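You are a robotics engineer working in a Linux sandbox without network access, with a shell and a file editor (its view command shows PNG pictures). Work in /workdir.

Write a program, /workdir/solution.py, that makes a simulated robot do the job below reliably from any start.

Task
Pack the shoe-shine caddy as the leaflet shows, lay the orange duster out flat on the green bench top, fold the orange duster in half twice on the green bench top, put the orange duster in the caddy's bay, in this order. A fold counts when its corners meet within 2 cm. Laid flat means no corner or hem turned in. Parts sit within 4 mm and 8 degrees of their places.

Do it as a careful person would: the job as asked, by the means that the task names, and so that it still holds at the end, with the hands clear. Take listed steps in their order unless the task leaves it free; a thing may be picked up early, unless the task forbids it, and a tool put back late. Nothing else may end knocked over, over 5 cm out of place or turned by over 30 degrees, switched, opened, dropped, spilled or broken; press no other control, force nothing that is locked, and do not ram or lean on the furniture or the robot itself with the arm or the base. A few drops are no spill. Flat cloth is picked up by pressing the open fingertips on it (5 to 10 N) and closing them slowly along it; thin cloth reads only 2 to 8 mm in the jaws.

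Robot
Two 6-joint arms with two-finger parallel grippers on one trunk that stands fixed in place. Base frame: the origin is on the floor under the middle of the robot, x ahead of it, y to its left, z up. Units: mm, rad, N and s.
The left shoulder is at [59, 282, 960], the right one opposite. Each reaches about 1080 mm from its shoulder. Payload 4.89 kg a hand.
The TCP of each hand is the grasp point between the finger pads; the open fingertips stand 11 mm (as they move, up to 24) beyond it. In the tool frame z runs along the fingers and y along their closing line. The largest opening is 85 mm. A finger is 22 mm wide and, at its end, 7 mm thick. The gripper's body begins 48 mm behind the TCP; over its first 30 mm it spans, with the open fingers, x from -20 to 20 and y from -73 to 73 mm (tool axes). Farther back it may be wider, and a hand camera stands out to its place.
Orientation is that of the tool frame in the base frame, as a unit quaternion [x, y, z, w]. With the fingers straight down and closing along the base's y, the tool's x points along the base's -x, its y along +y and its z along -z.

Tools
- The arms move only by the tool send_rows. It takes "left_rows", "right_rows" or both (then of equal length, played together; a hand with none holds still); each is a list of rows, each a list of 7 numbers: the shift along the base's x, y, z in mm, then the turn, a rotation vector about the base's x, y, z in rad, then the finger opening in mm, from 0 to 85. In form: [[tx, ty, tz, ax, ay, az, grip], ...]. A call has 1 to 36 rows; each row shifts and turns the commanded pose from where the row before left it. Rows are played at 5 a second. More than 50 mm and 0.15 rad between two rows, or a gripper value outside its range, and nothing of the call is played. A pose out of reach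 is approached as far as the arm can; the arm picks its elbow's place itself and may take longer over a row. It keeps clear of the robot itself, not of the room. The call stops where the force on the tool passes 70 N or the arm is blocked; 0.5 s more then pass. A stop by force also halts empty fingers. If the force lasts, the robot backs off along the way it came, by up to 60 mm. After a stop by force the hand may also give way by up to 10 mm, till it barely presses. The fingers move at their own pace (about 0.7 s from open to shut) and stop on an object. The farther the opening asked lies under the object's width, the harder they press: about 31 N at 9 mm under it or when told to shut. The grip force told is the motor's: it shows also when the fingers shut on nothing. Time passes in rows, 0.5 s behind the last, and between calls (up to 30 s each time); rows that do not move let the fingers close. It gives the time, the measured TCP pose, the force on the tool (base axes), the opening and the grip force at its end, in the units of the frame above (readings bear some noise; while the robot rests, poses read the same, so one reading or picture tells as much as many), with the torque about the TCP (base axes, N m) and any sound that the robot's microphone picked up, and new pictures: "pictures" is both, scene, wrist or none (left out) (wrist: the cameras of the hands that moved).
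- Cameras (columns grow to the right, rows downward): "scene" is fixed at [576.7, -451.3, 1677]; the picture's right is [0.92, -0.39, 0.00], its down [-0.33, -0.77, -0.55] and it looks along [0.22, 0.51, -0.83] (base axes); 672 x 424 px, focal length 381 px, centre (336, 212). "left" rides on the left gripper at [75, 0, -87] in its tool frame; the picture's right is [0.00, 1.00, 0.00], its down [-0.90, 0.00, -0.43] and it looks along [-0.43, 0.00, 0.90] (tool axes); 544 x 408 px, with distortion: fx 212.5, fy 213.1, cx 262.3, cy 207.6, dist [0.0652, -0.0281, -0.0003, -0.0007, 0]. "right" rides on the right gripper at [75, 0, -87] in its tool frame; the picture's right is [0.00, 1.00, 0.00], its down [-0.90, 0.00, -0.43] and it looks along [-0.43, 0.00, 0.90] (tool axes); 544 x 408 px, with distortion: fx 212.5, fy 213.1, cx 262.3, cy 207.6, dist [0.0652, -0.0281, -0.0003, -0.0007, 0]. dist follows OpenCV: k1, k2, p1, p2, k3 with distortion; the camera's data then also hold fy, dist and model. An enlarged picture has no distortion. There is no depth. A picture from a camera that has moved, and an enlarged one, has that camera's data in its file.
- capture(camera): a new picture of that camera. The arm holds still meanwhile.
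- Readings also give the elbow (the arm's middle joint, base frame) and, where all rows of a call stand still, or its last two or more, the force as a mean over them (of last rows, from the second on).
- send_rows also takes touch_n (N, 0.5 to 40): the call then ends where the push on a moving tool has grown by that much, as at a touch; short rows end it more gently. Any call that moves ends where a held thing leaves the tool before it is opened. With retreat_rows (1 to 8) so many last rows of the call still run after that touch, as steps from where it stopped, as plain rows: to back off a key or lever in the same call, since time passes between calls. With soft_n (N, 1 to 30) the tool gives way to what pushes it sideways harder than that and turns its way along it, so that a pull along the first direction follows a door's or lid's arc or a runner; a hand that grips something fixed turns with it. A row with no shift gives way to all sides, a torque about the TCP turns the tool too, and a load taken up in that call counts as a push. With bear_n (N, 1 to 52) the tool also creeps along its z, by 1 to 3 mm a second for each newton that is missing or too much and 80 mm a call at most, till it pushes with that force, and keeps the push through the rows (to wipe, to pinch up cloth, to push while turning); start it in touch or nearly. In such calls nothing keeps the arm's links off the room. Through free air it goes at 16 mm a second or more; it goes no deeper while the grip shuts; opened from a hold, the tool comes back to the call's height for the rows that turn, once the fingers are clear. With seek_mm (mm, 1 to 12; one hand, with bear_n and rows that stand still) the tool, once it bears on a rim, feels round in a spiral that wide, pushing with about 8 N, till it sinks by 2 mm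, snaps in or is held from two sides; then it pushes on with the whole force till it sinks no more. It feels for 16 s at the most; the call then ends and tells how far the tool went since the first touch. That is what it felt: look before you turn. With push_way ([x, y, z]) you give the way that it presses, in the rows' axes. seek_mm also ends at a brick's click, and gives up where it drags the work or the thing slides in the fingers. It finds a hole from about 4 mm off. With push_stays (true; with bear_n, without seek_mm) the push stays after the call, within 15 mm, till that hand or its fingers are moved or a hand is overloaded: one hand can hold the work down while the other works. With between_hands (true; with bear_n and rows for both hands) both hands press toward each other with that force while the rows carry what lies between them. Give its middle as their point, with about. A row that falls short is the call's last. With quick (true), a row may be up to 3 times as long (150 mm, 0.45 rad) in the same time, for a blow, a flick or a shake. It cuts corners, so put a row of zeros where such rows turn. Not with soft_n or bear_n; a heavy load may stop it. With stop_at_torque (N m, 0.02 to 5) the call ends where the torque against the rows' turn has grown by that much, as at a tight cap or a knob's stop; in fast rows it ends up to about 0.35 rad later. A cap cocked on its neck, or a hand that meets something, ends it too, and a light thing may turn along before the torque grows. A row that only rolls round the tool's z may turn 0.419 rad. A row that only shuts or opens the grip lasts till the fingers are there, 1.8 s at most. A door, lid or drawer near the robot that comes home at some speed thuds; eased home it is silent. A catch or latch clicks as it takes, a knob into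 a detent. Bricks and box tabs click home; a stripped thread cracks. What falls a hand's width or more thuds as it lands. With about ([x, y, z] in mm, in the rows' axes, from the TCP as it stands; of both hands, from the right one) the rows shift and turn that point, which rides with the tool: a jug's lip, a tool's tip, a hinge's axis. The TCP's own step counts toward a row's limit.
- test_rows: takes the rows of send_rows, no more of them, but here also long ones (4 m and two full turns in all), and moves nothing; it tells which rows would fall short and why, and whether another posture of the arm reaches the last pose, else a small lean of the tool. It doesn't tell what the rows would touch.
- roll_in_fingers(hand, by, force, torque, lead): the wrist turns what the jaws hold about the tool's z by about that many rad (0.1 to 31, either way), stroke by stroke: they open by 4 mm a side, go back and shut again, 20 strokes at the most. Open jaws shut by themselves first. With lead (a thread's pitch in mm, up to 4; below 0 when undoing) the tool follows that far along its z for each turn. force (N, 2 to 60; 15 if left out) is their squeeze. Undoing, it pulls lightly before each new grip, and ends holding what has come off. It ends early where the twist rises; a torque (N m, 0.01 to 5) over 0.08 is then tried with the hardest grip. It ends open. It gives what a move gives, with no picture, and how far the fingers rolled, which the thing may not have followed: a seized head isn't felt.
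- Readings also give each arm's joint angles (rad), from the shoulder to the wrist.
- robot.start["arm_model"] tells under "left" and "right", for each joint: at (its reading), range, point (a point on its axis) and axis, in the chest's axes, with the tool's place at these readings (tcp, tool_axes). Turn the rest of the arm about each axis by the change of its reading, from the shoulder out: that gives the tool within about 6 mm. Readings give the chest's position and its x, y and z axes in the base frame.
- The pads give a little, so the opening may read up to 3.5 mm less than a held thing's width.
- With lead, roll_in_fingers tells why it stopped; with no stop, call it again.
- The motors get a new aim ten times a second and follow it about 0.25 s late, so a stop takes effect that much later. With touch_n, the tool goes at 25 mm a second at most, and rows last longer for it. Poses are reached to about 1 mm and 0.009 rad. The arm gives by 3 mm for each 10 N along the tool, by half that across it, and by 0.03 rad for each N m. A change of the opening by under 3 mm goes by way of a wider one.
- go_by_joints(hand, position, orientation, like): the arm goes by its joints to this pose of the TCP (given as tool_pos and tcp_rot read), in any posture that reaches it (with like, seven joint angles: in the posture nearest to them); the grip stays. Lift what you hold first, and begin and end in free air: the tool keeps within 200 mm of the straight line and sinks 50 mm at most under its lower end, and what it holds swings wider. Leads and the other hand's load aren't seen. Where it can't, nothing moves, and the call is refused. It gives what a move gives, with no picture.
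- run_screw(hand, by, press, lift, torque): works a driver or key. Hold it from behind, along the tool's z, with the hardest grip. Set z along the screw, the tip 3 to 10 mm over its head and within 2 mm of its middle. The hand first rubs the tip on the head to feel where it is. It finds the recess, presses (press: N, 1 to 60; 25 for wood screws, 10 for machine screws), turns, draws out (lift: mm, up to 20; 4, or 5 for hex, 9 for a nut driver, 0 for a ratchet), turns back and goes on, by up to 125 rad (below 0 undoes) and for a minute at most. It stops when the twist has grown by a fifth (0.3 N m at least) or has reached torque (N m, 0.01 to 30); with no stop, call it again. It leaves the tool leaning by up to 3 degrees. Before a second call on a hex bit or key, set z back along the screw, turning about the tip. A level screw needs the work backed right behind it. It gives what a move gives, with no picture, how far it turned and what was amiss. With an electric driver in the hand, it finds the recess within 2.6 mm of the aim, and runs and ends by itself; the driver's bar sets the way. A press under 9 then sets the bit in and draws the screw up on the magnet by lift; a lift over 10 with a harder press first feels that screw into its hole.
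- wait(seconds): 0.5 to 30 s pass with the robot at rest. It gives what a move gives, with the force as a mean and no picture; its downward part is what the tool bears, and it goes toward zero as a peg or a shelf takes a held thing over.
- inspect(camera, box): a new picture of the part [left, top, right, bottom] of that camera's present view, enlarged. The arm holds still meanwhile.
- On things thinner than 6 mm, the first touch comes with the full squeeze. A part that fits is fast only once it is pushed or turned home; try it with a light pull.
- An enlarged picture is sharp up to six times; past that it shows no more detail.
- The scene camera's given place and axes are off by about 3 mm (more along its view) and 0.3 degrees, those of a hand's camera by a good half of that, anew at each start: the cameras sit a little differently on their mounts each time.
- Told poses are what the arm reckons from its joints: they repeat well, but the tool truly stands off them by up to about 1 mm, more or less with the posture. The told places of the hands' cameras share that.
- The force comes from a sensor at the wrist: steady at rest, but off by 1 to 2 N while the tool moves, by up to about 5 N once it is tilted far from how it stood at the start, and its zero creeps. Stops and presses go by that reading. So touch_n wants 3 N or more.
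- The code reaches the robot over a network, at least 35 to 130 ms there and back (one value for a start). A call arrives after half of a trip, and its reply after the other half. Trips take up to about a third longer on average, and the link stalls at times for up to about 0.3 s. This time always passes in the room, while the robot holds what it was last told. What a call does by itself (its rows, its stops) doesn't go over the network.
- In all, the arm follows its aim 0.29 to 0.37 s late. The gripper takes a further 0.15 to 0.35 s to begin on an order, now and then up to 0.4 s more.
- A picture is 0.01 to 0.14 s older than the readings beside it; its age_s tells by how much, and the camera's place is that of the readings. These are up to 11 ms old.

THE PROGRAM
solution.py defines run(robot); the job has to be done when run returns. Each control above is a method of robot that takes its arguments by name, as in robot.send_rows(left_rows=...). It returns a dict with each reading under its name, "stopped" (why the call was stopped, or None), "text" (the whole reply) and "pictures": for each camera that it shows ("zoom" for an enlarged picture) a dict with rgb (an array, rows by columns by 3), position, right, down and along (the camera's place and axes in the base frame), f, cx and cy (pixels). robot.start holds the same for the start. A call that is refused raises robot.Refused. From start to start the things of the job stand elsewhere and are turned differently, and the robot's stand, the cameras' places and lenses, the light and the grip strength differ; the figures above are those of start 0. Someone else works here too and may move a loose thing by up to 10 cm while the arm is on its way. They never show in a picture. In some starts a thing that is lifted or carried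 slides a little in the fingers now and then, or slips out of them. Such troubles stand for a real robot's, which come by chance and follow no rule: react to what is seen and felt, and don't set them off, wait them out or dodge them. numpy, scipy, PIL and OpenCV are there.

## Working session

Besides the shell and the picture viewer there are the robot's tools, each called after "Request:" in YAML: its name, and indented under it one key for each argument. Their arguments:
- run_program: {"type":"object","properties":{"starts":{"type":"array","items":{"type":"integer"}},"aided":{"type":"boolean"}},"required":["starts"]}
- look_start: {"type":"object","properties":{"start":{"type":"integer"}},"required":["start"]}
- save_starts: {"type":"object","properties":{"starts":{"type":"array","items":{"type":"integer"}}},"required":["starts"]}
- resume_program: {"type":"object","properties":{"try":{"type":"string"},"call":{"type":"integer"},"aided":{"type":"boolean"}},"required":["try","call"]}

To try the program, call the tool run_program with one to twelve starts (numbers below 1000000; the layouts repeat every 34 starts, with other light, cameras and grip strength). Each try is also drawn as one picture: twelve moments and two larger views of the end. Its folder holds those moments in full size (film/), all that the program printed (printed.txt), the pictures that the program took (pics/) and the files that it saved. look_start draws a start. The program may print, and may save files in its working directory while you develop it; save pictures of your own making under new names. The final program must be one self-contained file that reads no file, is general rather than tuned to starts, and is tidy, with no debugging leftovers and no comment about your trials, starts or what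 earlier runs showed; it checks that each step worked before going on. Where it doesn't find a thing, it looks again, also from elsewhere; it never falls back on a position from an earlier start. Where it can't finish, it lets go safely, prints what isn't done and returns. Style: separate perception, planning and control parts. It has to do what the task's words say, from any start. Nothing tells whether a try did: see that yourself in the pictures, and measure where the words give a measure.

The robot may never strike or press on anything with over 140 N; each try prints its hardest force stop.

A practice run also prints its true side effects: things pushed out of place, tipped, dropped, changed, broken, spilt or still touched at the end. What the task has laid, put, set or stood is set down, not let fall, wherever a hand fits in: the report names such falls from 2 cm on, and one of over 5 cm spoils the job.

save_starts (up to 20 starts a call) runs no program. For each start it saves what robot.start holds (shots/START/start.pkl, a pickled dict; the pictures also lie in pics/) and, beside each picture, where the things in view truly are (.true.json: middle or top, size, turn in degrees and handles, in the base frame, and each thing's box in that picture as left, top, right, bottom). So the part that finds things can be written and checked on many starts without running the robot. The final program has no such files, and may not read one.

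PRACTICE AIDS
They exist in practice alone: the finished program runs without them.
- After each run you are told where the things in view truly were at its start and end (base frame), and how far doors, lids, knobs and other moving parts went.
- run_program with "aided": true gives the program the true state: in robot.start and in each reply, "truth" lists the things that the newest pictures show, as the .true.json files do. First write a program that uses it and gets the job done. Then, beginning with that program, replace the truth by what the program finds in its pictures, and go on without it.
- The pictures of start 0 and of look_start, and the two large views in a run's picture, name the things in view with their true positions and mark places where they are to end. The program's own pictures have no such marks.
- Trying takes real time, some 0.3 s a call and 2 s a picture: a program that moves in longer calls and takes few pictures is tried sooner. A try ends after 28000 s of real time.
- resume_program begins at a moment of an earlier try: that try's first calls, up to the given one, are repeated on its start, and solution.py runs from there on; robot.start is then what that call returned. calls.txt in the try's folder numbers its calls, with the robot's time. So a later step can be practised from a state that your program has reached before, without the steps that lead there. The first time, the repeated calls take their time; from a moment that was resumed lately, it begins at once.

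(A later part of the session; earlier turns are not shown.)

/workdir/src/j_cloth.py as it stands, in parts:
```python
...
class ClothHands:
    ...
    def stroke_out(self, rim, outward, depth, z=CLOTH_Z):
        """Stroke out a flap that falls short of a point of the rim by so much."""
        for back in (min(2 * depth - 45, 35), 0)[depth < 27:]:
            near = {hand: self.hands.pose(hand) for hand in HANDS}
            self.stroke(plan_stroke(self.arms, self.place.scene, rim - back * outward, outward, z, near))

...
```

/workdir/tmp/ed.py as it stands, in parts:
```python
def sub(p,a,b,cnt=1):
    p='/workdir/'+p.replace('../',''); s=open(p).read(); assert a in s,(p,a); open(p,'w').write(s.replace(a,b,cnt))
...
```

```bash
cd /workdir; for s in 1 2 3 4 5 6 7 9 10 14 16 17; do echo "== $s"; cat runs/066_start$s/dev.txt | cut -c1-150; done
```

```text
== 1
True 57.0
[22] seen 0.30/0.3 3:0.6 -:0.1 1:0.1 -:0.1 
[29] pinched l:3 r:1 w2.5 g19 w8.4 g14
[47] seen 0.42/0.41 -:0.7 0:0.5 2:0.1 3:0.0 
[58] pinched l:2 r:- w0.0 g12 w2.8 g10
duster: it is not in the jaws; looking again
[65] seen 0.40/0.4 0:0.8 2:0.2 -:0.1 3:0.0 
[73] pinched l:3 r:0 w2.8 g17 w2.5 g16
      call 95 send_rows stopped in row 3 (left hand): the held thing left the tool; the commanded p
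[98] seen 0.96/0.94 in 21 true [3, 4, -31, -3] z [8, 0, 0, 18] 
[108] pinched l:2 r:1 w2.5 g17 w1.7 g11
[124] seen 1.00/0.98 in 8 true [3, -5, 0, 5] z [0, 6, 10, 0] 
FLAT
[131] pinched r:0 l:3 w2.5 g20 w2.8 g15
      call 140 send_rows stopped in row 3 (left hand): the held thing left the tool; the commanded p
[143] seen 0.52/0.52 [270, 132, 277, 131, 307, 299] top 753.0 
FOLD1 [0, 0, 0] [3, 0, 5] [-4, 0, 12]
[150] pinched r:- w3.6 g21
[151] laid r w3.1
[156] seen 0.26/0.27 [135, 135, 131, 132, 189, 188] top 781.0 
FOLD2 [89, 74, 75] SPREAD 89 xy 89 [[1, -3, 2], [-51, -3, 6], [-87, 10, 8]]
real 505.98916459083557
== 2
False 57.0
[22] seen 0.39/0.37 3:0.8 2:0.4 -:0.2 -:0.1 
[29] pinched l:3 r:1 w2.8 g13 w2.8 g20
[44] seen 0.51/0.49 0:0.9 -:0.4 3:0.2 -:0.2 
[51] pinched l:3 r:0 w2.4 g19 w2.4 g20
[76] seen 1.02/0.98 in 4 true [-5, -8, -3, -7] z [14, 2, 14, 12] 
FLAT
[86] pinched r:1 l:2 w2.4 g16 w2.8 g8
[98] seen 0.52/0.52 [271, 132, 278, 134, 307, 303] top 754.0 
FOLD1 [0, 0, 0] [-8, 0, 1] [-6, -4, 2]
[104] pinched l:- w14.8 g15
[105] laid l w4.0
[109] seen 0.26/0.27 [135, 136, 134, 135, 192, 190] top 776.0 
FOLD2 [69, 19, 68] SPREAD 75 xy 72 [[0, 7, 1], [-4, 10, 3], [-71, 8, 20]]
real 354.8528616428375
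== 3
True 48.0
[24] seen 0.28/0.28 3:0.7 -:0.3 -:0.2 -:0.1 
[32] pinched l:3 r:- w2.0 g34 w9.2 g34
      call 46 send_rows stopped in row 3 (left hand): the held thing left the tool; the commanded p
[49] seen 1.02/1.0 in 4 true [1, 5, 3, -4] z [0, 0, 0, 1] 
FLAT
[56] pinched r:1 l:2 w2.3 g22 w2.3 g34
[68] seen 0.51/0.52 [276, 126, 276, 128, 304, 304] top 755.0 
FOLD1 [0, 0, 0] [-4, -2, 12] [-7, 4, 14]
[74] pinched l:- w6.8 g22
[75] laid l w4.9
[79] seen 0.26/0.27 [136, 135, 133, 132, 190, 188] top 764.0 
FOLD2 [0, 9, 15] SPREAD 21 xy 16 [[1, 2, 1], [0, 5, 3], [-15, -1, 15]]
real 246.29549908638
== 4
False 48.0
[22] seen 0.30/0.3 0:0.7 3:0.4 -:0.4 -:0.2 
[30] pinched l:0 r:- w2.3 g28 w2.9 g14
[45] seen 0.43/0.43 3:0.8 0:0.2 2:0.1 
[53] pinched l:0 r:3 w4.0 g21 w2.0 g32
[78] seen 0.97/0.93 in 21 true [-12, 5, -12, -53] z [12, 4, 3, 23] 
[85] pinched l:1 r:2 w2.3 g12 w2.3 g23
[100] seen 1.00/0.97 in 25 true [2, 0, -29, -45] z [15, 1, 5, 0] 
[110] pinched l:0 r:- w2.0 g10 w2.3 g27
[127] seen 1.02/0.99 in 7 true [5, 2, 2, -5] z [3, 0, 3, 10] 
FLAT
[134] pinched r:2 l:1 w2.3 g26 w2.3 g32
      call 143 send_rows stopped in row 3 (right hand): the held thing left the tool; the commanded 
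[146] seen 0.51/0.51 [262, 135, 280, 134, 308, 297] top 760.0 
FOLD1 [24, 0, 0] [-19, 7, 17] [9, -6, 4]
real 496.2400221824646
== 5
True 57.0
[22] seen 0.44/0.44 3:0.8 0:0.8 2:0.6 1:0.0 
[30] pinched l:0 r:2 w2.4 g28 w2.4 g14
[50] seen 0.41/0.42 1:0.8 2:0.1 2:0.1 0:0.1 
[58] pinched l:0 r:1 w2.4 g16 w2.7 g26
[77] seen 0.33/0.34 -:0.8 0:0.2 2:0.0 
[87] pinched l:- r:2 w2.1 g22 w2.1 g8
[96] seen 0.64/0.61 -:0.7 2:0.5 -:0.1 -:0.0 
[106] pinched l:- r:2 w3.6 g12 w2.7 g6
[125] seen 0.74/0.72 2:0.9 -:0.6 -:0.5 
[135] pinched l:- r:2 w10.5 g32 w2.4 g21
[144] seen 0.59/0.57 -:0.5 2:0.5 -:0.2 -:0.2 
[154] pinched l:2 r:- w2.7 g9 w2.4 g32
[172] seen 0.99/0.96 in 28 true [-4, -7, -28, -33] z [7, 12, 0, 0] 
    wipe -150deg [19]
real 654.2817826271057
== 6
False 57.0
[22] seen 0.27/0.26 [124, 152, 153, 111, 190, 189] top 816.0 
[30] pinched l:3 r:- w3.1 g14 w8.0 g27
[48] seen 0.31/0.3 3:0.5 -:0.2 0:0.2 -:0.1 
[58] pinched l:3 r:0 w0.0 g5 w0.0 g24
duster: it is not in the jaws; looking again
[64] seen 0.30/0.3 3:0.7 0:0.2 -:0.1 1:0.1 
[72] pinched l:3 r:0 w0.0 g23 w2.1 g30
duster: it is not in the jaws; looking again
[79] seen 0.29/0.29 3:0.9 -:0.2 0:0.2 1:0.1 
[89] pinched l:3 r:- w2.1 g11 w2.8 g30
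[104] seen 0.60/0.58 1:0.9 -:0.4 -:0.2 0:0.2 
[111] pinched l:- r:1 w3.1 g30 w2.4 g30
[120] seen 0.87/0.84 in 53 true [-12, -130, -17, 1] z [0, 18, 1, 3] 
[130] pinched l:3 r:0 w2.1 g5 w2.4 g30
[147] seen 1.02/0.98 in 17 true [-30, -12, 8, 4] z [6, 0, 4, 0] 
[157] pinched l:3 r:0 w2.8 g12 w4.5 g8
[174] seen 1.02/1.0 in 5 true [2, 5, 2, -5] z [6, 0, 3, 0] 
FLAT
[181] pinched r:1 l:2 w2.4 g30 w2.4 g15
[193] seen 0.52/0.5 [134, 272, 134, 278, 305, 306] top 759.0 
FOLD1 [0, 0, 0] [0, -3, 14] [-8, -2, 14]
[202] pinched l:- w6.6 g3
[203] laid l w3.5
[207] seen 0.26/0.27 [134, 134, 133, 134, 187, 190] top 774.0 
FOLD2 [0, 33, 36] SPREAD 22 xy 15 [[3, -2, 1], [9, 11, 2], [-4, 11, 17]]
real 816.8537395000458
== 7
True 48.0
[22] seen 0.30/0.3 3:0.8 -:0.2 -:0.1 0:0.1 
[29] pinched l:3 r:0 w2.3 g43 w4.3 g43
[46] seen 0.66/0.67 3:0.8 2:0.6 1:0.2 0:0.2 
[53] pinched l:3 r:2 w2.3 g43 w2.0 g23
[68] seen 1.01/0.99 in 5 true [1, -2, -3, 2] z [3, 0, 0, 7] 
FLAT
[75] pinched r:1 l:0 w2.3 g30 w2.3 g40
[87] seen 0.51/0.52 [274, 130, 276, 132, 304, 305] top 753.0 
FOLD1 [0, 0, 0] [-2, -2, 0] [-1, 3, 12]
[93] pinched l:- w5.6 g31
[94] laid l w4.3
[98] seen 0.26/0.27 [135, 137, 134, 131, 190, 190] top 765.0 
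FOLD2 [13, 14, 0] SPREAD 28 xy 20 [[0, 20, 1], [3, 3, 3], [-13, 10, 22]]
real 315.03425788879395
== 9
False 48.0
[26] seen 0.28/0.29 3:0.6 0:0.2 -:0.1 -:0.1 
[36] pinched l:0 r:- w1.9 g10 w0.0 g5
duster: it is not in the jaws; looking again
[43] seen 0.31/0.31 0:0.5 -:0.3 3:0.2 2:0.1 
[50] pinched l:0 r:- w1.6 g23 w7.9 g23
[68] seen 0.32/0.32 1:0.9 2:0.6 -:0.2 0:0.1 
[75] pinched l:0 r:1 w2.4 g17 w2.4 g24
[90] seen 1.00/0.98 in 9 true [-3, -11, 3, 1] z [1, 14, 0, 0] 
FLAT
[97] pinched r:2 l:3 w1.6 g14 w2.4 g22
[110] seen 0.52/0.5 -:0.5 2:0.2 0:0.2 -:0.2 
FOLD1 [15, 0, 0] [7, 16, 7] [-11, 12, 6]
duster: it is not folded neatly; looking again
[113] seen 0.52/0.5 -:0.3 -:0.2 2:0.2 0:0.2 
[123] pinched l:- r:- w2.4 g11 w2.9 g25
[138] seen 0.49/0.49 [276, 130, 274, 115, 296, 305] top 760.0 
[145] pinched l:0 r:1 w3.1 g19 w2.4 g15
[164] seen 0.99/0.95 in 18 true [-6, -14, -22, -13] z [9, 16, 0, 0] 
[171] pinched l:3 r:2 w10.8 g23 w1.9 g21
[188] seen 1.03/1.0 in 5 true [1, 2, -4, 0] z [4, 0, 8, 17] 
FLAT
[195] pinched r:1 l:0 w2.4 g22 w2.4 g25
[207] seen 0.48/0.48 [270, 122, 278, 136, 307, 298] top 759.0 
FOLD1 [0, 55, 42] [7, -6, 5] [7, -9, 5]
real 690.088615655899
== 10
True 57.0
[22] seen 0.35/0.34 3:0.8 2:0.4 1:0.1 -:0.1 
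[29] pinched l:3 r:2 w2.6 g28 w2.9 g16
[46] seen 0.92/0.9 in 24 true [6, 0, -35, 6] z [0, 2, 8, 1] 
[53] pinched l:0 r:1 w2.6 g29 w2.6 g25
[68] seen 1.04/1.0 in 5 true [0, -1, 5, 2] z [6, 13, 2, 7] 
FLAT
[75] pinched r:2 l:3 w2.6 g32 w2.6 g22
[87] seen 0.51/0.53 [271, 131, 276, 131, 306, 301] top 755.0 
FOLD1 [8, 0, 0] [0, 12, 2] [0, 0, 2]
[93] pinched l:- w11.5 g32
[94] laid l w3.5
[98] seen 0.26/0.27 [138, 135, 134, 131, 190, 191] top 783.0 
FOLD2 [21, 42, 56] SPREAD 28 xy 28 [[-7, -2, 1], [-25, 2, 10], [2, 10, 12]]
real 287.62949991226196
== 14
False 57.0
[22] seen 0.37/0.36 2:0.8 3:0.8 -:0.2 1:0.1 
[30] pinched l:3 r:2 w2.7 g14 w2.3 g30
[46] seen 0.90/0.89 in 29 true [4, -21, -20, 3] z [0, 1, 0, 0] 
[53] pinched l:0 r:1 w2.3 g22 w2.3 g29
[72] seen 1.04/1.0 in 6 true [8, 4, 7, 4] z [3, 11, 3, 7] 
FLAT
[80] pinched r:2 l:3 w2.3 g18 w2.3 g23
[93] seen 0.52/0.53 [278, 128, 277, 132, 306, 307] top 757.0 
FOLD1 [13, 0, 0] [-6, 12, 15] [-5, 6, 1]
[99] pinched l:- w8.2 g30
[100] laid l w4.3
[104] seen 0.26/0.28 [139, 136, 134, 132, 190, 192] top 766.0 
FOLD2 [20, 24, 27] SPREAD 25 xy 24 [[-12, 0, 4], [-24, 0, 5], [-3, 9, 15]]
real 320.8800210952759
== 16
True 48.0
GAVE UP the caddy is lost from sight
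real 40.69792699813843
== 17
False 48.0
[22] seen 0.26/0.27 [139, 146, 145, 133, 199, 198] top 813.0 
[32] pinched l:0 r:1 w2.4 g17 w0.0 g2
duster: it is not in the jaws; looking again
[39] seen 0.29/0.29 [158, 144, 155, 117, 200, 207] top 800.0 
[46] pinched l:0 r:3 w2.8 g16 w7.6 g22
[66] seen 0.99/0.96 in 24 true [2, 6, -33, 6] z [0, 2, 0, 2] 
    wipe -153deg [16]
real 194.94124031066895
```

```bash
cd /workdir; cat src/f_cloth_plan.py
```

```text
# ======================================================================================
# Planning: the duster
# ======================================================================================

SIDES = {"left": 1.0, "right": -1.0}
CLOTH_Z = BENCH_Z + 2
ROLL_TILL = 24.0


def fingers_at(arm, point, yaw, width=0.0, lean=(0.0, 0.0), level=False):
    """The pose with the fingertips at a point, leant outward no more than the reach asks for; or None.
    With level, it leans only so that both fingertips stay equally high."""
    outward = unit((point - arm.base)[:2])
    way = heading(yaw) * np.sign(heading(yaw) @ outward) if level else outward
    for extra in np.arange(0, 0.62 if level else 1.1, 0.05):
        pose = Pose(np.zeros(3), yaw, lean + extra * way)
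        low_corner = FINGER_HALF * abs(pose.rot[2, 0]) * UP
        pose = pose.moved(point + low_corner - fingertip(width) * pose.rot[:, 2])
        if arm.reaches(pose) and arm.solve(pose)[0][2] > 0.42:
            return pose
    return None


def tip_of(pose, width=0.0):
    return pose.pos + fingertip(width) * pose.rot[:, 2]


def paths_are_clear(arms, scene, paths, width, margin=4.0):
    """Whether hands that go through their poses in step keep clear of each other and of the things."""
    if any(pose is None for path in paths.values() for pose in path):
        return False
    fixed = [(frame, piece) for frame, piece in scene.things() + scene.room() + [TRUNK] if piece not in (BENCH_TOP, BAY)]
    for poses in zip(*paths.values()):
        poses = dict(zip(paths, poses))
        for hand, pose in poses.items():
            second = arms[other(hand)]
            pieces = arm_pieces(second, poses.get(other(hand)) or parked_pose(second, scene))
            crowded = np.linalg.norm((pose.pos - second.base)[:2]) < 315
            if crowded or clearance(arms[hand], pose, width, fixed + pieces) < margin:
                return False
    return True


def leaning_cost(paths):
    return sum(max(pose.lean @ pose.lean for pose in path) for path in paths.values())


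@dataclass(frozen=True, eq=False)
class Pinch:
    """A hold on the duster: the jaws close along `inward`, from a hem or fold at `edge` into the cloth."""
    edge: np.ndarray
    inward: np.ndarray
    opening: float = 36.0
    outside: float = 0.0  # how far beyond the edge the outer pad comes down
    force: float = 7.0
    step: float = 0.0  # how much lower the outer fingertip has to be, to touch the bench beside a stack
    z: float = CLOTH_Z

    def roll(self, opening):
        return self.step / (max(opening, ROLL_TILL) + 7)

    @property
    def taken(self):
        """The length of cloth that ends up between the pads."""
        return self.opening - self.outside

    def poses(self, arm):
        """The poses that set the open fingertips on it, the camera on one side or the other."""
        point = at(self.edge + (self.opening / 2 - self.outside) * self.inward, self.z)
        yaws = (wound(arm, Pose(point, angle_of(self.inward) + turn)).yaw for turn in (np.pi / 2, -np.pi / 2))
        poses = (fingers_at(arm, point, yaw, self.opening, self.roll(self.opening) * self.inward, True) for yaw in yaws)
        return [pose for pose in poses if pose and hover(arm, pose)]


@dataclass
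class Handling:
    """One hand or two pinch the duster and take it along their paths."""
    pinches: dict
    grips: dict
    paths: dict
    cost: float

    @property
    def force(self):
        return max(pinch.force for pinch in self.pinches.values())

    @property
    def way(self):
        return next(iter(self.pinches.values())).inward


def by_ease(plans):
    return sorted(filter(None, plans), key=lambda plan: plan.cost)


def easiest(plans):
    return next(iter(by_ease(plans)), None)


def best_handling(arms, scene, pinches, paths_for, width=0.0, near=None):
    """The easiest way to take these pinches along paths_for(grips), or None. It may be told where the hands are."""
    handlings = []
    for poses in itertools.product(*(pinch.poses(arms[hand]) for hand, pinch in pinches.items())):
        grips = dict(zip(pinches, poses))
        paths = paths_for(grips)
        whole = {hand: [hover(arms[hand], grips[hand]), grips[hand], *paths[hand]] for hand in grips}
        if paths_are_clear(arms, scene, whole, max(width, *(pinch.opening for pinch in pinches.values()))):
            cost = sum(6 * grips[hand].lean @ grips[hand].lean + max(strain(arms[hand], pose) for pose in path) / 8
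                       + (near[hand].turn_to(grips[hand]) + np.linalg.norm(near[hand].pos - grips[hand].pos) / 300 if near else 0)
                       for hand, path in whole.items())
            handlings.append(Handling(pinches, grips, paths, cost + leaning_cost(paths)))
    return easiest(handlings)


@dataclass(frozen=True, eq=False)
class Site:
    """A free square of the bench, on which the duster is drawn out."""
    middle: np.ndarray
    yaw: float

    # Where the fingertips pass as they draw it toward the robot: ahead of the middle, and over the bench.
    DRAW = ((185, 285), (110, 215), (30, 130), (-50, 55), (-110, 14))

    def point(self, ahead, left, height):
        return at(self.middle + turn2(self.yaw) @ (ahead, left), BENCH_Z + height)

    def paths(self, arms, yaws, span, stations):
        """Each hand's poses through some stations, the two a span apart."""
        return {hand: [fingers_at(arms[hand], self.point(ahead, SIDES[hand] * span / 2, height), yaw)
                       for ahead, height in stations] for hand, yaw in yaws.items()}


def find_sites(arms, scene, near):
    """Sites that both hands can work on, the best first; those beside `near` are liked better."""
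    half = DUSTER_SIDE / 2
    rim = Prism(half, half, 0, 0).rim(0)[:, :2]
    rim = np.linspace(rim, np.roll(rim, 1, 0), 7).reshape(-1, 2)
    roomy = []
    for middle in Grid(scene.bench + half, scene.bench + BENCH_SIZE - half, 25.0).points(0)[..., :2].reshape(-1, 2):
        for yaw in (-0.5, -0.25, 0.0, 0.25, 0.5) if abs(middle[1]) < 520 and 400 < middle[0] < 900 else ():
            points = middle + rim @ turn2(yaw).T
            if scene.on_bench(points, 40).all():
                points = np.c_[points, np.full(len(points), BENCH_Z + 10)]
                room = min(piece.distance(into(frame, points)).min() for frame, piece in scene.things())
                if room > 35:
                    roomy.append((Site(middle, yaw), room))

    def cost(site, room):
        far = max(np.linalg.norm((site.point(half, SIDES[hand] * half, 0) - arms[hand].base)[:2]) for hand in HANDS)
        close = min(np.linalg.norm((site.point(-half, y, 0) - arm.base)[:2]) for arm in arms.values() for y in (-half, 0, half))
        across = scene.side_of(site.middle) != scene.side_of(near)
        return ((max(far - 840, 0) / 100) ** 2 + (max(370 - close, 0) / 50) ** 2 + (max(90 - room, 0) / 50) ** 2
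                + 1.5 * across + site.yaw ** 2)

    def workable(site):
        yaws = {hand: site.yaw - SIDES[hand] * np.pi / 2 for hand in HANDS}
        return paths_are_clear(arms, scene, site.paths(arms, yaws, DUSTER_SIDE, site.DRAW), 40, 15)

    def within_reach(site):
        corners = {hand: site.point(half + 10, SIDES[hand] * half, 0)[:2] for hand in HANDS}
        return all(Pinch(corner, unit(site.middle - corner)).poses(arms[hand]) for hand, corner in corners.items())

    sites = [site for site, _ in sorted(roomy, key=lambda one: cost(*one))]
    return filter(workable, itertools.chain(filter(within_reach, sites), sites))


def corner_pinches(corner, toward):
    """Pinches at a corner, the best first, each with the way of the hem that leads from it toward a point."""
    if corner.before @ corner.after > 0.5 or corner.score < 0.15:
        along = left_of(corner.inward) * np.sign(left_of(corner.inward) @ (toward - corner.tip))
        return [(Pinch(corner.tip, corner.inward, opening), along) for opening in (44.0, 54.0)]
    hems = [turn2(turn) @ corner.inward for turn in (np.pi / 4, -np.pi / 4)]
    inward, along = sorted(hems, key=lambda hem: hem @ (toward - corner.tip))
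    pinches = (Pinch(corner.tip + ALONG_HEM * along, inward), Pinch(corner.tip, corner.inward, 44.0),
               Pinch(corner.tip + ALONG_HEM * inward, along))
    return [(pinch, along) for pinch in pinches]


def plan_spread(arms, scene, site, left, right, misses):
    """Lift the duster by two corners till it hangs over the site, and draw it out there.
    A hand that has missed a corner tries another pinch."""
    pinches, hems = {}, {}
    for hand, corner, second in (("left", left, right), ("right", right, left)):
        within_reach = [one for one in corner_pinches(corner, second.tip) if one[0].poses(arms[hand])]
        if not within_reach:
            return None
        pinches[hand], hems[hand] = within_reach[misses[hand] % len(within_reach)]

    def paths_for(grips):
        tips = {hand: tip_of(pose)[:2] for hand, pose in grips.items()}
        middle, line = (tips["left"] + tips["right"]) / 2, tips["left"] - tips["right"]
        turn = wrap(site.yaw + np.pi / 2 - angle_of(line))
        turns = {hand: turn + wrap(angle_of(line) - angle_of(-SIDES[hand] * hems[hand])) for hand in HANDS}
        goal = site.point(site.DRAW[0][0], 0, 0)[:2]
        lift = {hand: [fingers_at(arms[hand], at(middle + share * (goal - middle) + SIDES[hand] * turn2(share * turn) @ line / 2,
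                                                 BENCH_Z + height), grips[hand].yaw + share * turns[hand])
                       for share, height in ((0, 60), (0.1, 200), (0.3, 290), (0.55, 300), (0.8, 300))] for hand in HANDS}
        draw = site.paths(arms, {hand: grips[hand].yaw + turns[hand] for hand in HANDS}, np.linalg.norm(line), site.DRAW)
        return {hand: lift[hand] + draw[hand] for hand in HANDS}

    return best_handling(arms, scene, pinches, paths_for)


def pair_promise(duster, a, b):
    """How likely two tips are to be the ends of one hem, and to leave the duster flat when spread."""
    distance = np.linalg.norm(a.tip - b.tip)
    if distance < 95:
        return 0.0
    ends = [np.linalg.norm(duster.outline - corner.tip, axis=1).argmin() for corner in (a, b)]
    around = abs(wrap(ends[0] - ends[1], len(duster.outline)))
    one_hem = abs(around - DUSTER_SIDE) < 25 and distance > 0.85 * around
    return ((0.06 + a.score) * (0.06 + b.score) * min(distance / 180, 1.0)
            * (3.0 if one_hem else 0.05 if distance > DUSTER_SIDE + 15 else 1.0))


def plan_spreads(arms, scene, site, duster, misses):
    """Two-handed spreads that can be done, the most promising first. The far corners are liked best:
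    they trailed in the last spread, and to draw the duster out by them turns it over."""
    def promise(a, b):
        trailing = np.clip(((a.tip + b.tip) / 2 - duster.middle) @ heading(site.yaw) / 130, -1, 1)
        return pair_promise(duster, a, b) * (1 + 0.4 * unit(a.tip - b.tip) @ across) * (8.0 if duster.open else 2.0) ** trailing

    across = left_of(heading(site.yaw))
    pairs = [(a, b) for a, b in itertools.permutations(duster.corners[:8], 2)
             if unit(a.tip - b.tip) @ across > -0.3 and promise(a, b) > 0]
    pairs.sort(key=lambda pair: -promise(*pair))
    beside = scene.side_of(duster.middle) == scene.side_of(site.middle)
    return filter(None, (plan_spread(arms, scene, site, *pair, misses) for pair in pairs[:24] if beside))


def plan_move(arms, scene, site, pinch):
    """Take the duster up with one hand and draw it out over the site, passing over the bay if need be."""
    def handling(hand, aside):
        points = [at(pinch.edge, BENCH_Z + 80), at(pinch.edge, BENCH_Z + 330)]
        sides = scene.side_of(pinch.edge), scene.side_of(site.middle)
        if sides[0] != sides[1]:
            points += [out_of(scene.caddy, (-120, 190 * side, 400)) for side in (sides[0], 0, sides[1])]
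        points += [site.point(ahead, aside * SIDES[hand], height) for ahead, height in ((70, 370), (20, 230), (-40, 110), (-110, 14))]
        pans = np.array([angle_of(point - arms[hand].base) for point in points])
        return best_handling(arms, scene, {hand: pinch}, lambda grips: {
            hand: [fingers_at(arms[hand], point, grips[hand].yaw + pan) for point, pan in zip(points, pans - pans[0])]})

    return easiest(handling(hand, aside) for hand in HANDS for aside in (0, 70))


def plan_lowering(arms, scene, site, hand, start):
    """Poses that lay down what hangs from a hand: on the site if it can, else close by, else none."""
    tip = tip_of(start)
    inward = unit((arms[hand].base - tip)[:2])
    goals = [site.point(-60, aside * SIDES[hand], 0) for aside in (0, 70, 130)] + [tip[:2] + 60 * inward, tip]
    paths = ([fingers_at(arms[hand], at(xy, z), start.yaw) for xy, z in
              (((tip[:2] + goal[:2]) / 2, tip[2]), (goal, BENCH_Z + 70), (goal, scene.floor_at(goal) + 14))] for goal in goals)
    return next((path for path in paths if paths_are_clear(arms, scene, {hand: path}, 40)), [start])


STROKE = dict(shut=12.0, wide=84.0, clear=2.0, force=6.0)


def plan_strokes(arms, scene, rims, outward, near=None, z=CLOTH_Z):
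    """Each hand holds the duster down with one fingertip while the other, just clear of it,
    strokes what is curled up or turned in out to a point of the rim; or None."""
    shut, wide = STROKE["shut"], STROKE["wide"]
    pinches = {hand: Pinch(rim, -outward, shut, shut - wide, STROKE["force"], step=-STROKE["clear"], z=z)
               for hand, rim in rims.items()}
    shift = at((wide - shut) / 2 * outward, fingertip(wide) - fingertip(shut))
    return best_handling(arms, scene, pinches, lambda grips: {hand: [grip.moved(shift)] for hand, grip in grips.items()}, wide, near)


def plan_stroke(arms, scene, rim, outward, z=CLOTH_Z, near=None):
    """One stroke by either hand, aslant if need be; or None."""
    plans = (easiest(plan_strokes(arms, scene, {hand: rim}, turn2(slant) @ outward, near, z) for hand in HANDS)
             for slant in (0, 0.4, -0.4, 0.8, -0.8))
    return next(filter(None, plans), None)


def plan_turn(arms, scene, pinches, length, style):
    """Turn the pinched hem over like a page, to lie so far from where it is; or None."""
    def path(hand, grip):
        pinch = pinches[hand]
        radius = length / 2 - pinch.taken
        for share in np.linspace(0, 1, 9)[1:]:
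            ahead = length / 2 - radius * np.cos(np.pi * share) - style["short"] * share
            height = style["low"] * share + style["high"] * radius * np.sin(np.pi * share)
            yield fingers_at(arms[hand], at(pinch.edge + ahead * pinch.inward, CLOTH_Z + height), grip.yaw,
                             lean=-style["pitch"] * share * pinch.inward)

    return best_handling(arms, scene, pinches, lambda grips: {hand: list(path(hand, grip)) for hand, grip in grips.items()})


FIRST = dict(opening=36.0, pitch=0.0, low=10.0, short=12.0, high=0.8)


def plan_first_fold(arms, scene, site, duster):
    """Both hands take the far corners over to the near ones, or else the other way.
    It is done in a way that leaves the second fold within reach; or None."""
    def handling(tips, hands):
        along, way = unit(tips[1] - tips[0]), unit(tips[2] + tips[3] - tips[0] - tips[1])
        edges = tips[0] + ALONG_HEM * along, tips[1] - ALONG_HEM * along
        return plan_turn(arms, scene, {hand: Pinch(edge, way, FIRST["opening"]) for hand, edge in zip(hands, edges)}, DUSTER_SIDE, FIRST)

    def leads_on(fold):
        halved = Duster.oblong(duster.middle + DUSTER_SIDE / 4 * fold.way, fold.way, DUSTER_SIDE / 2, DUSTER_SIDE)
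        return any(plan_second_folds(arms, scene, halved, -fold.way))

    folds = by_ease(handling(np.roll(duster.tips, first, 0), hands) for first in range(4) for hands in (HANDS, HANDS[::-1]))
    return next((fold for sense in (-1, 1) for fold in folds
                 if sense * fold.way @ heading(site.yaw) > 0.7 and leads_on(fold)), None)


TURN = dict(opening=57.0, outside=5.0, force=14.0, pitch=0.8, low=12.0, short=5.0, high=0.85, shift=12.0, step=2.0)


def plan_second_folds(arms, scene, duster, spine):
    """One hand takes both layers at a short end and turns it over.
    Gives the ways to do so that leave the bay within reach, the easiest first."""
    def handling(hand, start, end):
        pinch = Pinch(start + TURN["shift"] * spine, unit(end - start), TURN["opening"], TURN["outside"], TURN["force"], step=TURN["step"])
        return plan_turn(arms, scene, {hand: pinch}, np.linalg.norm(end - start), TURN)

    def leads_on(fold):
        packet = Duster.oblong(duster.middle + DUSTER_SIDE / 4 * fold.way, spine, DUSTER_SIDE / 2, DUSTER_SIDE / 2)
        return plan_stow(arms, scene, packet, fold.way, spine)

    ends = duster.side_middles[int(duster.sides[1] < duster.sides[0])::2]
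    return filter(leads_on, by_ease(easiest(handling(hand, *pair) for hand in HANDS) for pair in (ends, ends[::-1])))


STOW = dict(slant=0.7, opening=50.0, outside=6.0, force=12.0, step=3.0, corner=True)


def plan_stow(arms, scene, duster, way, spine):
    """Pinch the folded duster where its four corners meet, on the side `loose`, carry it to the bay
    and draw it out there, square to the walls."""
    middle = duster.tips.mean(0)
    tip = duster.tips[(duster.tips @ (way - spine)).argmax()] if STOW["corner"] else duster.lanes(-way)[0][1]
    pinch = Pinch(tip, unit(middle - tip), STOW["opening"], STOW["outside"], STOW["force"], step=STOW["step"])
    held = tip + pinch.taken * pinch.inward
    hanging = ((duster.outline - held) @ pinch.inward).max()

    def handling(hand, turn):
        back = turn2(turn) @ pinch.inward
        end = out_of(scene.caddy, at(BAY.middle, 0))[:2] + turn2(turn) @ (held - middle)
        draw = [at(end + STOW["slant"] * min(height - 9, hanging) * back, BENCH_Z + CADDY_FLOOR + height)
                for height in (hanging + 75, hanging + 9, hanging / 2, 9)]
        lift = [at(held + ahead * pinch.inward, BENCH_Z + z)
                for ahead, z in ((5, 30), (0.3 * hanging, hanging), (0.3 * hanging, hanging + 90))]
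        stations = [(point, 0) for point in lift] + [((lift[-1] + draw[0]) / 2, 0.5)] + [(point, 1) for point in draw]
        return best_handling(arms, scene, {hand: pinch}, lambda grips: {
            hand: [fingers_at(arms[hand], point, grips[hand].yaw + share * turn) for point, share in stations]})

    turns = wrap(yaw_of(scene.caddy) + np.arange(4) * np.pi / 2 - angle_of(duster.tips[1] - duster.tips[0]))
    return easiest(handling(hand, turn) for hand in HANDS for turn in turns)
```

```bash
cd /workdir; cat src/c3_cloth.py
```

```text
# ======================================================================================
# Perception: the duster
# ======================================================================================

ALONG_HEM = 13.0  # from a corner to the middle of the fingers that work on it
FLAT = 10.0  # how far a hem or corner of the flat duster may seem to fall short


def orangeness(rgb):
    """Above zero on the duster, below it on the green bench; half-way at the border."""
    rgb = rgb.astype(np.float32)
    return (rgb[..., 0] - 1.1 * rgb[..., 1]) / (rgb[..., 0] + rgb[..., 1] + 20.0)


@dataclass
class Corner:
    """A sharp tip of the duster's outline. Its two sides run from it in the outline's sense."""
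    tip: np.ndarray
    before: np.ndarray
    after: np.ndarray
    score: float

    @property
    def inward(self):
        return unit(self.before + self.after)


def trace_outline(mask, grid):
    """The largest outline of a mask, anticlockwise in the base frame, a point each mm."""
    contours, _ = cv2.findContours(mask.astype(np.uint8), cv2.RETR_EXTERNAL, cv2.CHAIN_APPROX_NONE)
    if not contours:
        return None
    line = grid.place(max(contours, key=cv2.contourArea)[:, 0, ::-1])
    if len(line) < 50:
        return None
    line = ndimage.gaussian_filter1d(line, 1.0, axis=0, mode="wrap")
    if cv2.contourArea(line.astype(np.float32), True) < 0:
        line = line[::-1]
    line = np.vstack([line, line[:1]])
    run = np.r_[0, np.cumsum(np.linalg.norm(np.diff(line, axis=0), axis=1))]
    marks = np.arange(0, run[-1], 1.0)
    return np.c_[np.interp(marks, run, line[:, 0]), np.interp(marks, run, line[:, 1])]


def fit_line(points):
    """A point of the line, its way from the first point to the last, and the misfit."""
    middle = points.mean(0)
    _, spread, axes = np.linalg.svd(points - middle, full_matrices=False)
    way = axes[0] * np.sign((points[-1] - points[0]) @ axes[0])
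    return middle, way, spread[1] / np.sqrt(len(points))


def cross2(a, b):
    return a[..., 0] * b[..., 1] - a[..., 1] * b[..., 0]


def find_corners(outline):
    """The outline's tips, best first: sharp, square ones with straight sides score near 1."""
    count = len(outline)
    back, forth = np.roll(outline, 9, 0) - outline, np.roll(outline, -9, 0) - outline
    bend = np.pi - np.arctan2(cross2(forth, back), np.sum(forth * back, 1)) % (2 * np.pi)
    peaks = (bend == ndimage.maximum_filter1d(bend, 19, mode="wrap")) & (bend > 0.6)
    corners = []
    for i in np.flatnonzero(peaks):
        sides = [outline[(i + sense * np.arange(4, 46)) % count] for sense in (-1, 1)]
        (a, way_a, _), (b, way_b, _) = [fit_line(side[:16]) for side in sides]
        if cross2(way_b, way_a) < 0.25:
            continue
        tip = a + way_a * cross2(b - a, way_b) / cross2(way_a, way_b)
        (_, before, misfit_a), (_, after, misfit_b) = [fit_line(side) for side in sides]
        opening = np.arctan2(cross2(after, before), after @ before)
        blunt = max(np.linalg.norm(outline - tip, axis=1).min() - 1.0, 0.0)
        skew = (opening - np.pi / 2) / (0.3 if opening > np.pi / 2 else 0.5)
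        flaws = skew ** 2 + (blunt / 1.5) ** 2 + (misfit_a ** 2 + misfit_b ** 2) / 1.2 ** 2
        corners.append(Corner(tip if blunt < 3 else outline[i], before, after, float(1 / (1 + flaws))))
    return sorted(corners, key=lambda corner: -corner.score)


@dataclass
class Flaw:
    """A hem or corner that falls short of the full square."""
    way: np.ndarray  # out of the square
    depth: float
    spots: list  # points of the square's rim, each with the depth there


@dataclass
class Duster:
    """The duster as it shows from above."""
    outline: np.ndarray
    whole: bool = True  # whether the sight took in all of it
    shadows: callable = None  # gives how dark the thin shadows on it are, at some points

    @staticmethod
    def oblong(middle, way, length, width):
        """How it would show, neatly folded."""
        rim = Prism(length / 2, width / 2, 0, 0).rim(0)[:, :2]
        outline = np.linspace(rim, np.roll(rim, -1, 0), 100, endpoint=False).swapaxes(0, 1).reshape(-1, 2)
        return Duster(middle + outline @ turn2(angle_of(way)).T)

    @cached_property
    def share(self):
        """The part of its full area that it covers."""
        return cv2.contourArea(self.outline.astype(np.float32)) / DUSTER_SIDE ** 2

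    @cached_property
    def middle(self):
        return (self.outline.min(0) + self.outline.max(0)) / 2

    @cached_property
    def corners(self):
        return find_corners(self.outline)

    @cached_property
    def yaws(self):
        """The ways out of the four sides of the smallest box round it."""
        return np.radians(cv2.minAreaRect(self.outline.astype(np.float32))[2]) + np.arange(4) * np.pi / 2

    @cached_property
    def tips(self):
        """The outermost points toward the corners of that box, anticlockwise."""
        return self.outline[(self.outline @ heading(self.yaws + np.pi / 4)).argmax(0)]

    @property
    def sides(self):
        return np.linalg.norm(np.roll(self.tips, -1, 0) - self.tips, axis=1)

    @property
    def side_middles(self):
        return (np.roll(self.tips, -1, 0) + self.tips) / 2

    @property
    def diagonals(self):
        return np.linalg.norm(self.tips[:2] - self.tips[2:], axis=1)

    def inset(self, point):
        """How far a point lies inside its outline."""
        return cv2.pointPolygonTest(self.outline.astype(np.float32), tuple(map(float, point)), True)

    def misfit(self, length, width):
        """By how much its sides and diagonals differ from those of an oblong, at the most."""
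        return max(np.abs(np.sort(self.sides) - (width, width, length, length)).max(),
                   np.abs(self.diagonals - np.hypot(length, width)).max())

    @property
    def open(self):
        """Whether it lies spread out, but for its hems and corners."""
        return self.share > 0.78 and self.sides.min() > 0.7 * DUSTER_SIDE and self.sides.max() < DUSTER_SIDE + 25

    def reach(self, yaw, across):
        """Where the outline begins and ends along a way, on a line so far to its left."""
        local = self.outline @ turn2(yaw)
        off = np.abs(local[:, 1] - across)
        along = local[off < off.min() + 1.0, 0]
        return along.min(), along.max()

    @cached_property
    def flaws(self):
        """How far each hem and each corner may be turned in. What a width lacks is laid to both its ends."""
        flaws = []
        for yaw in self.yaws:
            across = self.outline @ left_of(heading(yaw))
            stations = np.linspace(across.min() + 18, across.max() - 18, 4)
            spans = np.array([self.reach(yaw, y) for y in stations])
            depths = DUSTER_SIDE - np.ptp(spans, axis=1)
            rim = np.c_[spans[:, 0] + DUSTER_SIDE, stations] @ turn2(yaw).T
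            flaws.append(Flaw(heading(yaw), depths[1:3].max(), [spot for spot in zip(rim, depths) if spot[1] > 4]))
        for yaw in self.yaws + np.pi / 4:
            chord = (self.outline @ heading(yaw)).max() - 20
            low, high = self.reach(yaw - np.pi / 2, chord)
            depth = (high - low) / 2 - 20
            flaws.append(Flaw(heading(yaw), depth, [(turn2(yaw) @ (chord + 20 + depth, -(low + high) / 2), depth)]))
        return flaws

    def flap_shows(self, flaw):
        """Whether something lies turned in on top there: its edge then casts a shadow."""
        aside = np.arange(-10, 11, 5)[:, None] * left_of(flaw.way)
        bands = (rim - (depth + np.arange(3, depth + 14))[:, None, None] * flaw.way + aside for rim, depth in flaw.spots)
        return any(np.median(self.shadows(band).max(0)) > 0.1 for band in bands)

    @property
    def turned_in(self):
        if not self.open:
            return np.inf
        return max(0.7 * self.misfit(DUSTER_SIDE, DUSTER_SIDE), *(flaw.depth for flaw in self.flaws))

    def lanes(self, way):
        """The ends and the middle of the side that faces a way, and the way square out of that side."""
        side = np.argmax((self.side_middles - self.middle) @ way)
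        a, b = self.tips[side], self.tips[(side + 1) % 4]
        along = unit(b - a)
        return [a + ALONG_HEM * along, (a + b) / 2, b - ALONG_HEM * along], -left_of(along)

    def curl(self, rim, outward):
        """How far in from a point of the rim the shadow of a turned-back hem or fold lies; 0 if there is none."""
        depths = np.arange(6, 92)
        lane = rim - depths[:, None, None] * outward + np.arange(-6, 7, 3)[:, None] * left_of(outward)
        shadow = np.median(ndimage.maximum_filter1d(self.shadows(lane), 5, axis=0), axis=1)
        return depths[shadow > 0.14].max(initial=2) - 2


def thin_shadows(rgb, mask):
    """How much darker than its surroundings each pixel well inside a mask is."""
    light = cv2.GaussianBlur(np.log(rgb[..., :2].sum(2, dtype=np.float32) + 10), (0, 0), 1.0)
    core = ndimage.binary_erosion(mask, iterations=4)
    return (ndimage.grey_closing(light * core, 11) - light) * core


def find_duster(sight, scene, z):
    """The duster's outline on the level plane at height z, or None."""
    hidden, wooden = sight.hidden.copy(), np.zeros_like(sight.hidden)
    for frame, piece in scene.things():
        sight.cover(wooden if piece in (BAY, *BAY_WALLS) else hidden, out_of(frame, piece.corners))
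    orange = sight.likeness["orange"]
    dye = orange + (sight.likeness["brown"] + sight.likeness["red"]) * (1 - wooden)  # shaded wood looks brown
    border = np.where(wooden, orange - 0.4, orangeness(sight.rgb) - 0.03)

    def dyed_patch(grid, iterations):
        points = grid.points(z)
        dyed = (sight.sample(dye, points) > 0.5) & sight.shows(points, hidden) & scene.on_bench(points[..., :2], -3)
        return largest_patch(ndimage.binary_opening(dyed, iterations=iterations)), points

    coarse = Grid(scene.bench - 20, scene.bench + BENCH_SIZE, 4.0)
    patch, points = dyed_patch(coarse, 1)
    if sight.sample(orange, points)[patch].sum() * coarse.step ** 2 < 2000:
        return None
    grid = Grid(points[patch].min(0)[:2] - 120, points[patch].max(0)[:2] + 120, 1.0)
    patch, points = dyed_patch(grid, 2)
    mask = ndimage.binary_dilation(patch, iterations=4) & (sight.sample(border, points) > 0)
    mask = ndimage.binary_opening(ndimage.binary_fill_holes(ndimage.binary_closing(mask, iterations=2)))
    outline = trace_outline(mask, grid)
    cut = ndimage.binary_dilation(mask, iterations=3) & ~sight.shows(points)
    shadows = partial(grid.read, thin_shadows(sight.sample(sight.rgb, points), mask))
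    return None if outline is None else Duster(outline, not cut.any(), shadows)
```

```bash
cd /workdir; cd tmp; python3 - <<'E'
from ed import *
sub('src/j_cloth.py','''        for back in (min(2 * depth - 45, 35), 0)[depth < 27:]:''','''        for back in (0,) if depth < 27 else (min(2 * depth - 45, 35), 0):''')
E
cd ..; cat tmp/sh.py; python3 tmp/sh.py 4 380 066 fold2; cat src/h_work.py
```

```text
# sh.py cols w run kinds [filter]: picture and shadow map, turned so that `way` points up
from common import *
import rec
exec(load_src('a','b','c'))
def views(run,kind,cond='1',key='after'):
  cache={}
  for s,r in rec.load(run):
    if r['kind'] in kind and key in r and eval(cond):
        d=f'/workdir/runs/{run}_start{s}'
        if s not in cache: cache={s:({n:p for n,c,p,t in pickle.load(open(d+'/log.pkl','rb')) if c=='zoom'},{x[0]:x for x in pickle.load(open(d+'/seen.pkl','rb'))})}
        L,S=cache[s]; n,o,t,m=S[r[key]['n']]; v=View(L[n]); g=Grid(o.min(0)-20,o.max(0)+20,1.0); z={'fold1':744,'fold2':748,'stow':760}.get(r['kind'],742); rgb=v.sample(v.rgb,g.points(z))
        mask=np.zeros(g.shape,np.uint8); cv2.fillPoly(mask,[np.round(g.cell(o))[:,::-1].astype(np.int32)],1)
        yield s,r,n,v,z,Duster(o,True,partial(g.read,thin_shadows(rgb,mask>0))),np.array(t['own_corners'])
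if __name__=='__main__':
  cols,w,run,kind=int(sys.argv[1]),int(sys.argv[2]),sys.argv[3],sys.argv[4].split(','); ims=[]
  for s,r,n,v,z,d,C in views(run,kind,*sys.argv[5:]):
    way=r['way']; c=d.tips.mean(0); R=np.ptp(d.outline@left_of(way))/2+10; Q=np.ptp(d.outline@way)/2+10; k=2*R/w
    u,x=np.mgrid[Q:-Q:-k,R:-R:-k]; P=c+u[...,None]*way+x[...,None]*left_of(way)
    im=v.sample(v.rgb,np.dstack([P,0*u+z])).copy(); sh=np.clip(d.shadows(P)*1000,0,255).astype(np.uint8); sh=np.dstack([sh,sh,sh*(sh<100)]).astype(np.uint8)
    for q in C:
        y,x=(Q-(q[:2]-c)@way)/k,(R-(q[:2]-c)@left_of(way))/k
        cv2.circle(im,(int(x),int(y)),2,(0,0,255),-1); cv2.putText(im,f'{q[2]-z+5:.0f}',(int(x)+2,int(y)+12),0,.35,(255,255,255))
    cv2.putText(sh,f"{s}/{n} {r.get('width','')}",(2,len(sh)-4),0,.45,(0,255,255)); ims.append(np.vstack([im,sh]))
  sheet(ims,cols)


class Workplace:
    """Leads the hands round the things on the bench and keeps the scene up to date."""

    FREE_OF_FINGERS = (100, 0, 425, 243)

    def __init__(self, robot):
        self.hands = Hands(robot)
        self.arms = self.hands.arms
        self.scene = Scene([Part(kind, colour) for kind in LEAFLET_ORDER for colour in kind.colours])

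    def obstacles(self, hand, but=None):
        """What a hand has to keep clear of once the other one is parked."""
        return obstacles_for(self.arms, self.scene, hand, but)

    def follow(self, paths, **options):
        """Go through poses in free air."""
        stop = self.hands.move(paths, **options)
        if stop or any(np.linalg.norm(self.hands.pose(hand).pos - way[-1].pos) > 14 for hand, way in paths.items()):
            raise Trouble(stop or "a hand fell short of its goal")

    def lead(self, hand, goal, opening):
        """Take an empty hand to a pose, round the other one as it stands."""
        arm, start = self.arms[hand], self.hands.pose(hand)
        if np.linalg.norm(start.pos - goal.pos) < 3 and start.turn_to(goal) < 0.03:
            return
        obstacles = obstacles_for(self.arms, self.scene, hand, other_at=self.hands.pose(other(hand)))
        way = plan_way(arm, start, goal, max(opening, self.hands.width(hand)), obstacles)
        if way is None:
            raise NoWay(f"no clear way for the {hand} hand")
        self.follow({hand: way}, opening={hand: opening}, rest=1)

    def park(self, hand):
        self.lead(hand, parked_pose(self.arms[hand], self.scene), 85.0)

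    def travel(self, hand, goal, opening=85.0):
        """Take an empty hand to a pose, the other one out of its way."""
        self.park(other(hand))
        self.lead(hand, goal, opening)

    def bring(self, goals, opening):
        """Take one empty hand or both to their poses."""
        starts = {hand: self.hands.pose(hand) for hand in goals}
        if all(np.linalg.norm((starts[hand].pos - goal.pos)[:2]) < 110 for hand, goal in goals.items()) and len(goals) > 1:
            paths = {hand: [starts[hand].toward(goal, share) for share in (0.25, 0.5, 0.75, 1)] for hand, goal in goals.items()}
            if paths_are_clear(self.arms, self.scene, paths, 85):
                self.follow({hand: [goal] for hand, goal in goals.items()}, opening=dict.fromkeys(goals, opening))
                return
        first, *second = sorted(goals, key=lambda hand: np.linalg.norm(self.hands.pose(hand).pos - goals[hand].pos))
        self.travel(first, goals[first], opening)
        for hand in second:
            self.lead(hand, goals[hand], opening)

    def rise(self, hand, by):
        """Draw a hand straight up, and toward its shoulder where it could not reach otherwise."""
        arm, pose = self.arms[hand], self.hands.pose(hand)
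        inward = at(unit((arm.base - pose.pos)[:2]), 0)
        ways = [[pose.moved(30 * UP), pose.moved(by * UP + back * inward)] for back in (0, 15, -15, 40)]
        self.hands.move({hand: next((way for way in ways if arm.reaches(way[-1])), ways[0][:1])}, step=25)

    def go_to_look(self, hand, target, distance, turn=0.0):
        """Bring a hand's camera over a point; tells whether the arm can do that."""
        poses = look_poses(self.arms[hand], at(target, BENCH_Z), distance, self.obstacles(hand), turn)
        for pose in itertools.islice(poses, 0, 7, 3):
            try:
                self.travel(hand, pose)
                return True
            except NoWay:
                continue
        return False

    def look(self, hand, target, distance, turn=0.0):
        """Sights from over a point: one, or none where the arm can't get there."""
        return [self.hands.sight(hand, self.FREE_OF_FINGERS)] if self.go_to_look(hand, target, distance, turn) else []

    def nearer_hand(self, xy):
        return min(HANDS, key=lambda hand: np.linalg.norm(self.arms[hand].base[:2] - xy[:2]) + 120 * (hand == "left"))

    def get_bearings(self):
        """Find the caddy, the bench and the leaflet from high above."""
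        scene, sights, best = self.scene, [], 0.65
        for target in ((540, -80), (720, -120), (450, -130), (600, 100), (850, 0)):
            if best < 0.8 and self.go_to_look("right", target, 560, turn=-0.4):
                sights.append(self.hands.sight("right"))
                caddy, found = find_caddy(sights[-1]) or (None, 0.0)
                if found > best:
                    scene.caddy, best = caddy, found
        if scene.caddy is None:
            raise Trouble("the caddy is not to be seen")
        for spot in ((170, 0, 0), (-100, -330, 0)):
            scene.bench = find_bench(sights)
            if self.go_to_look("right", out_of(scene.caddy, spot), 520, turn=-0.3):
                sights.append(self.hands.sight("right"))
        scene.bench = find_bench(sights)
        scene.leaflet = min(filter(None, (find_leaflet(sight, scene) for sight in sights)),
                            key=lambda pieces: pieces[0][1].half_width, default=[])

    def calibrate(self, hand):
        """Learn how a hand's camera sits by looking at the caddy from several sides."""
        if hand in self.hands.mounts:
            return
        target = out_of(self.scene.caddy, (60, 0, 0))
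        for _ in range(2):
            sights = [sight for distance, turn in ((260, -1.9), (400, 0.0), (260, 1.4))
                      for sight in self.look(hand, target, distance, turn)]
            mount, caddy, found = fit_mount(sights, self.scene.caddy)
            if len(sights) > 1 and found > 0.6:
                self.hands.mounts[hand], self.scene.caddy = mount, caddy
                return
            self.refind_caddy(hand)
        raise Trouble(f"the {hand} camera can't make out the caddy")

    def refind_caddy(self, hand):
        for distance, turn in ((480, 0.0), (560, 0.8)):
            if self.go_to_look(hand, out_of(self.scene.caddy, (-60, 0, 0)), distance, turn):
                caddy, found = find_caddy(self.hands.sight(hand)) or (None, 0.0)
                if found > 0.65:
                    self.scene.caddy = caddy
                    return
        raise Trouble("the caddy is lost from sight")

    def check_parts(self, sight):
        """Forget the places of loose parts that the sight shows not to be there."""
        for part in self.scene.loose:
            shown = None if part.frame is None else top_shown(sight, part.kind, part.frame)
            if shown is not None and shown < 0.75:
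                part.frame = None

    def survey(self):
        """Search the bench for the loose parts whose place is not known, beside the caddy first."""
        scene, sights = self.scene, []
        rounds = [[(-110, -260), (-110, -430), (70, -430), (220, -370), (90, -240)],
                  [(0, -330), (-100, 0), (120, 0), (300, -250), (-100, 260), (150, 260)]]
        for spots in rounds:
            for spot in spots:
                target = out_of(scene.caddy, at(spot, 0))
                hand = "right" if spot[1] <= 0 else "left"
                self.calibrate(hand)
                sights += self.look(hand, target, 400)
            for sight in sights:
                self.check_parts(sight)
            find_parts(sights, scene)
            if not scene.missing:
                return
```

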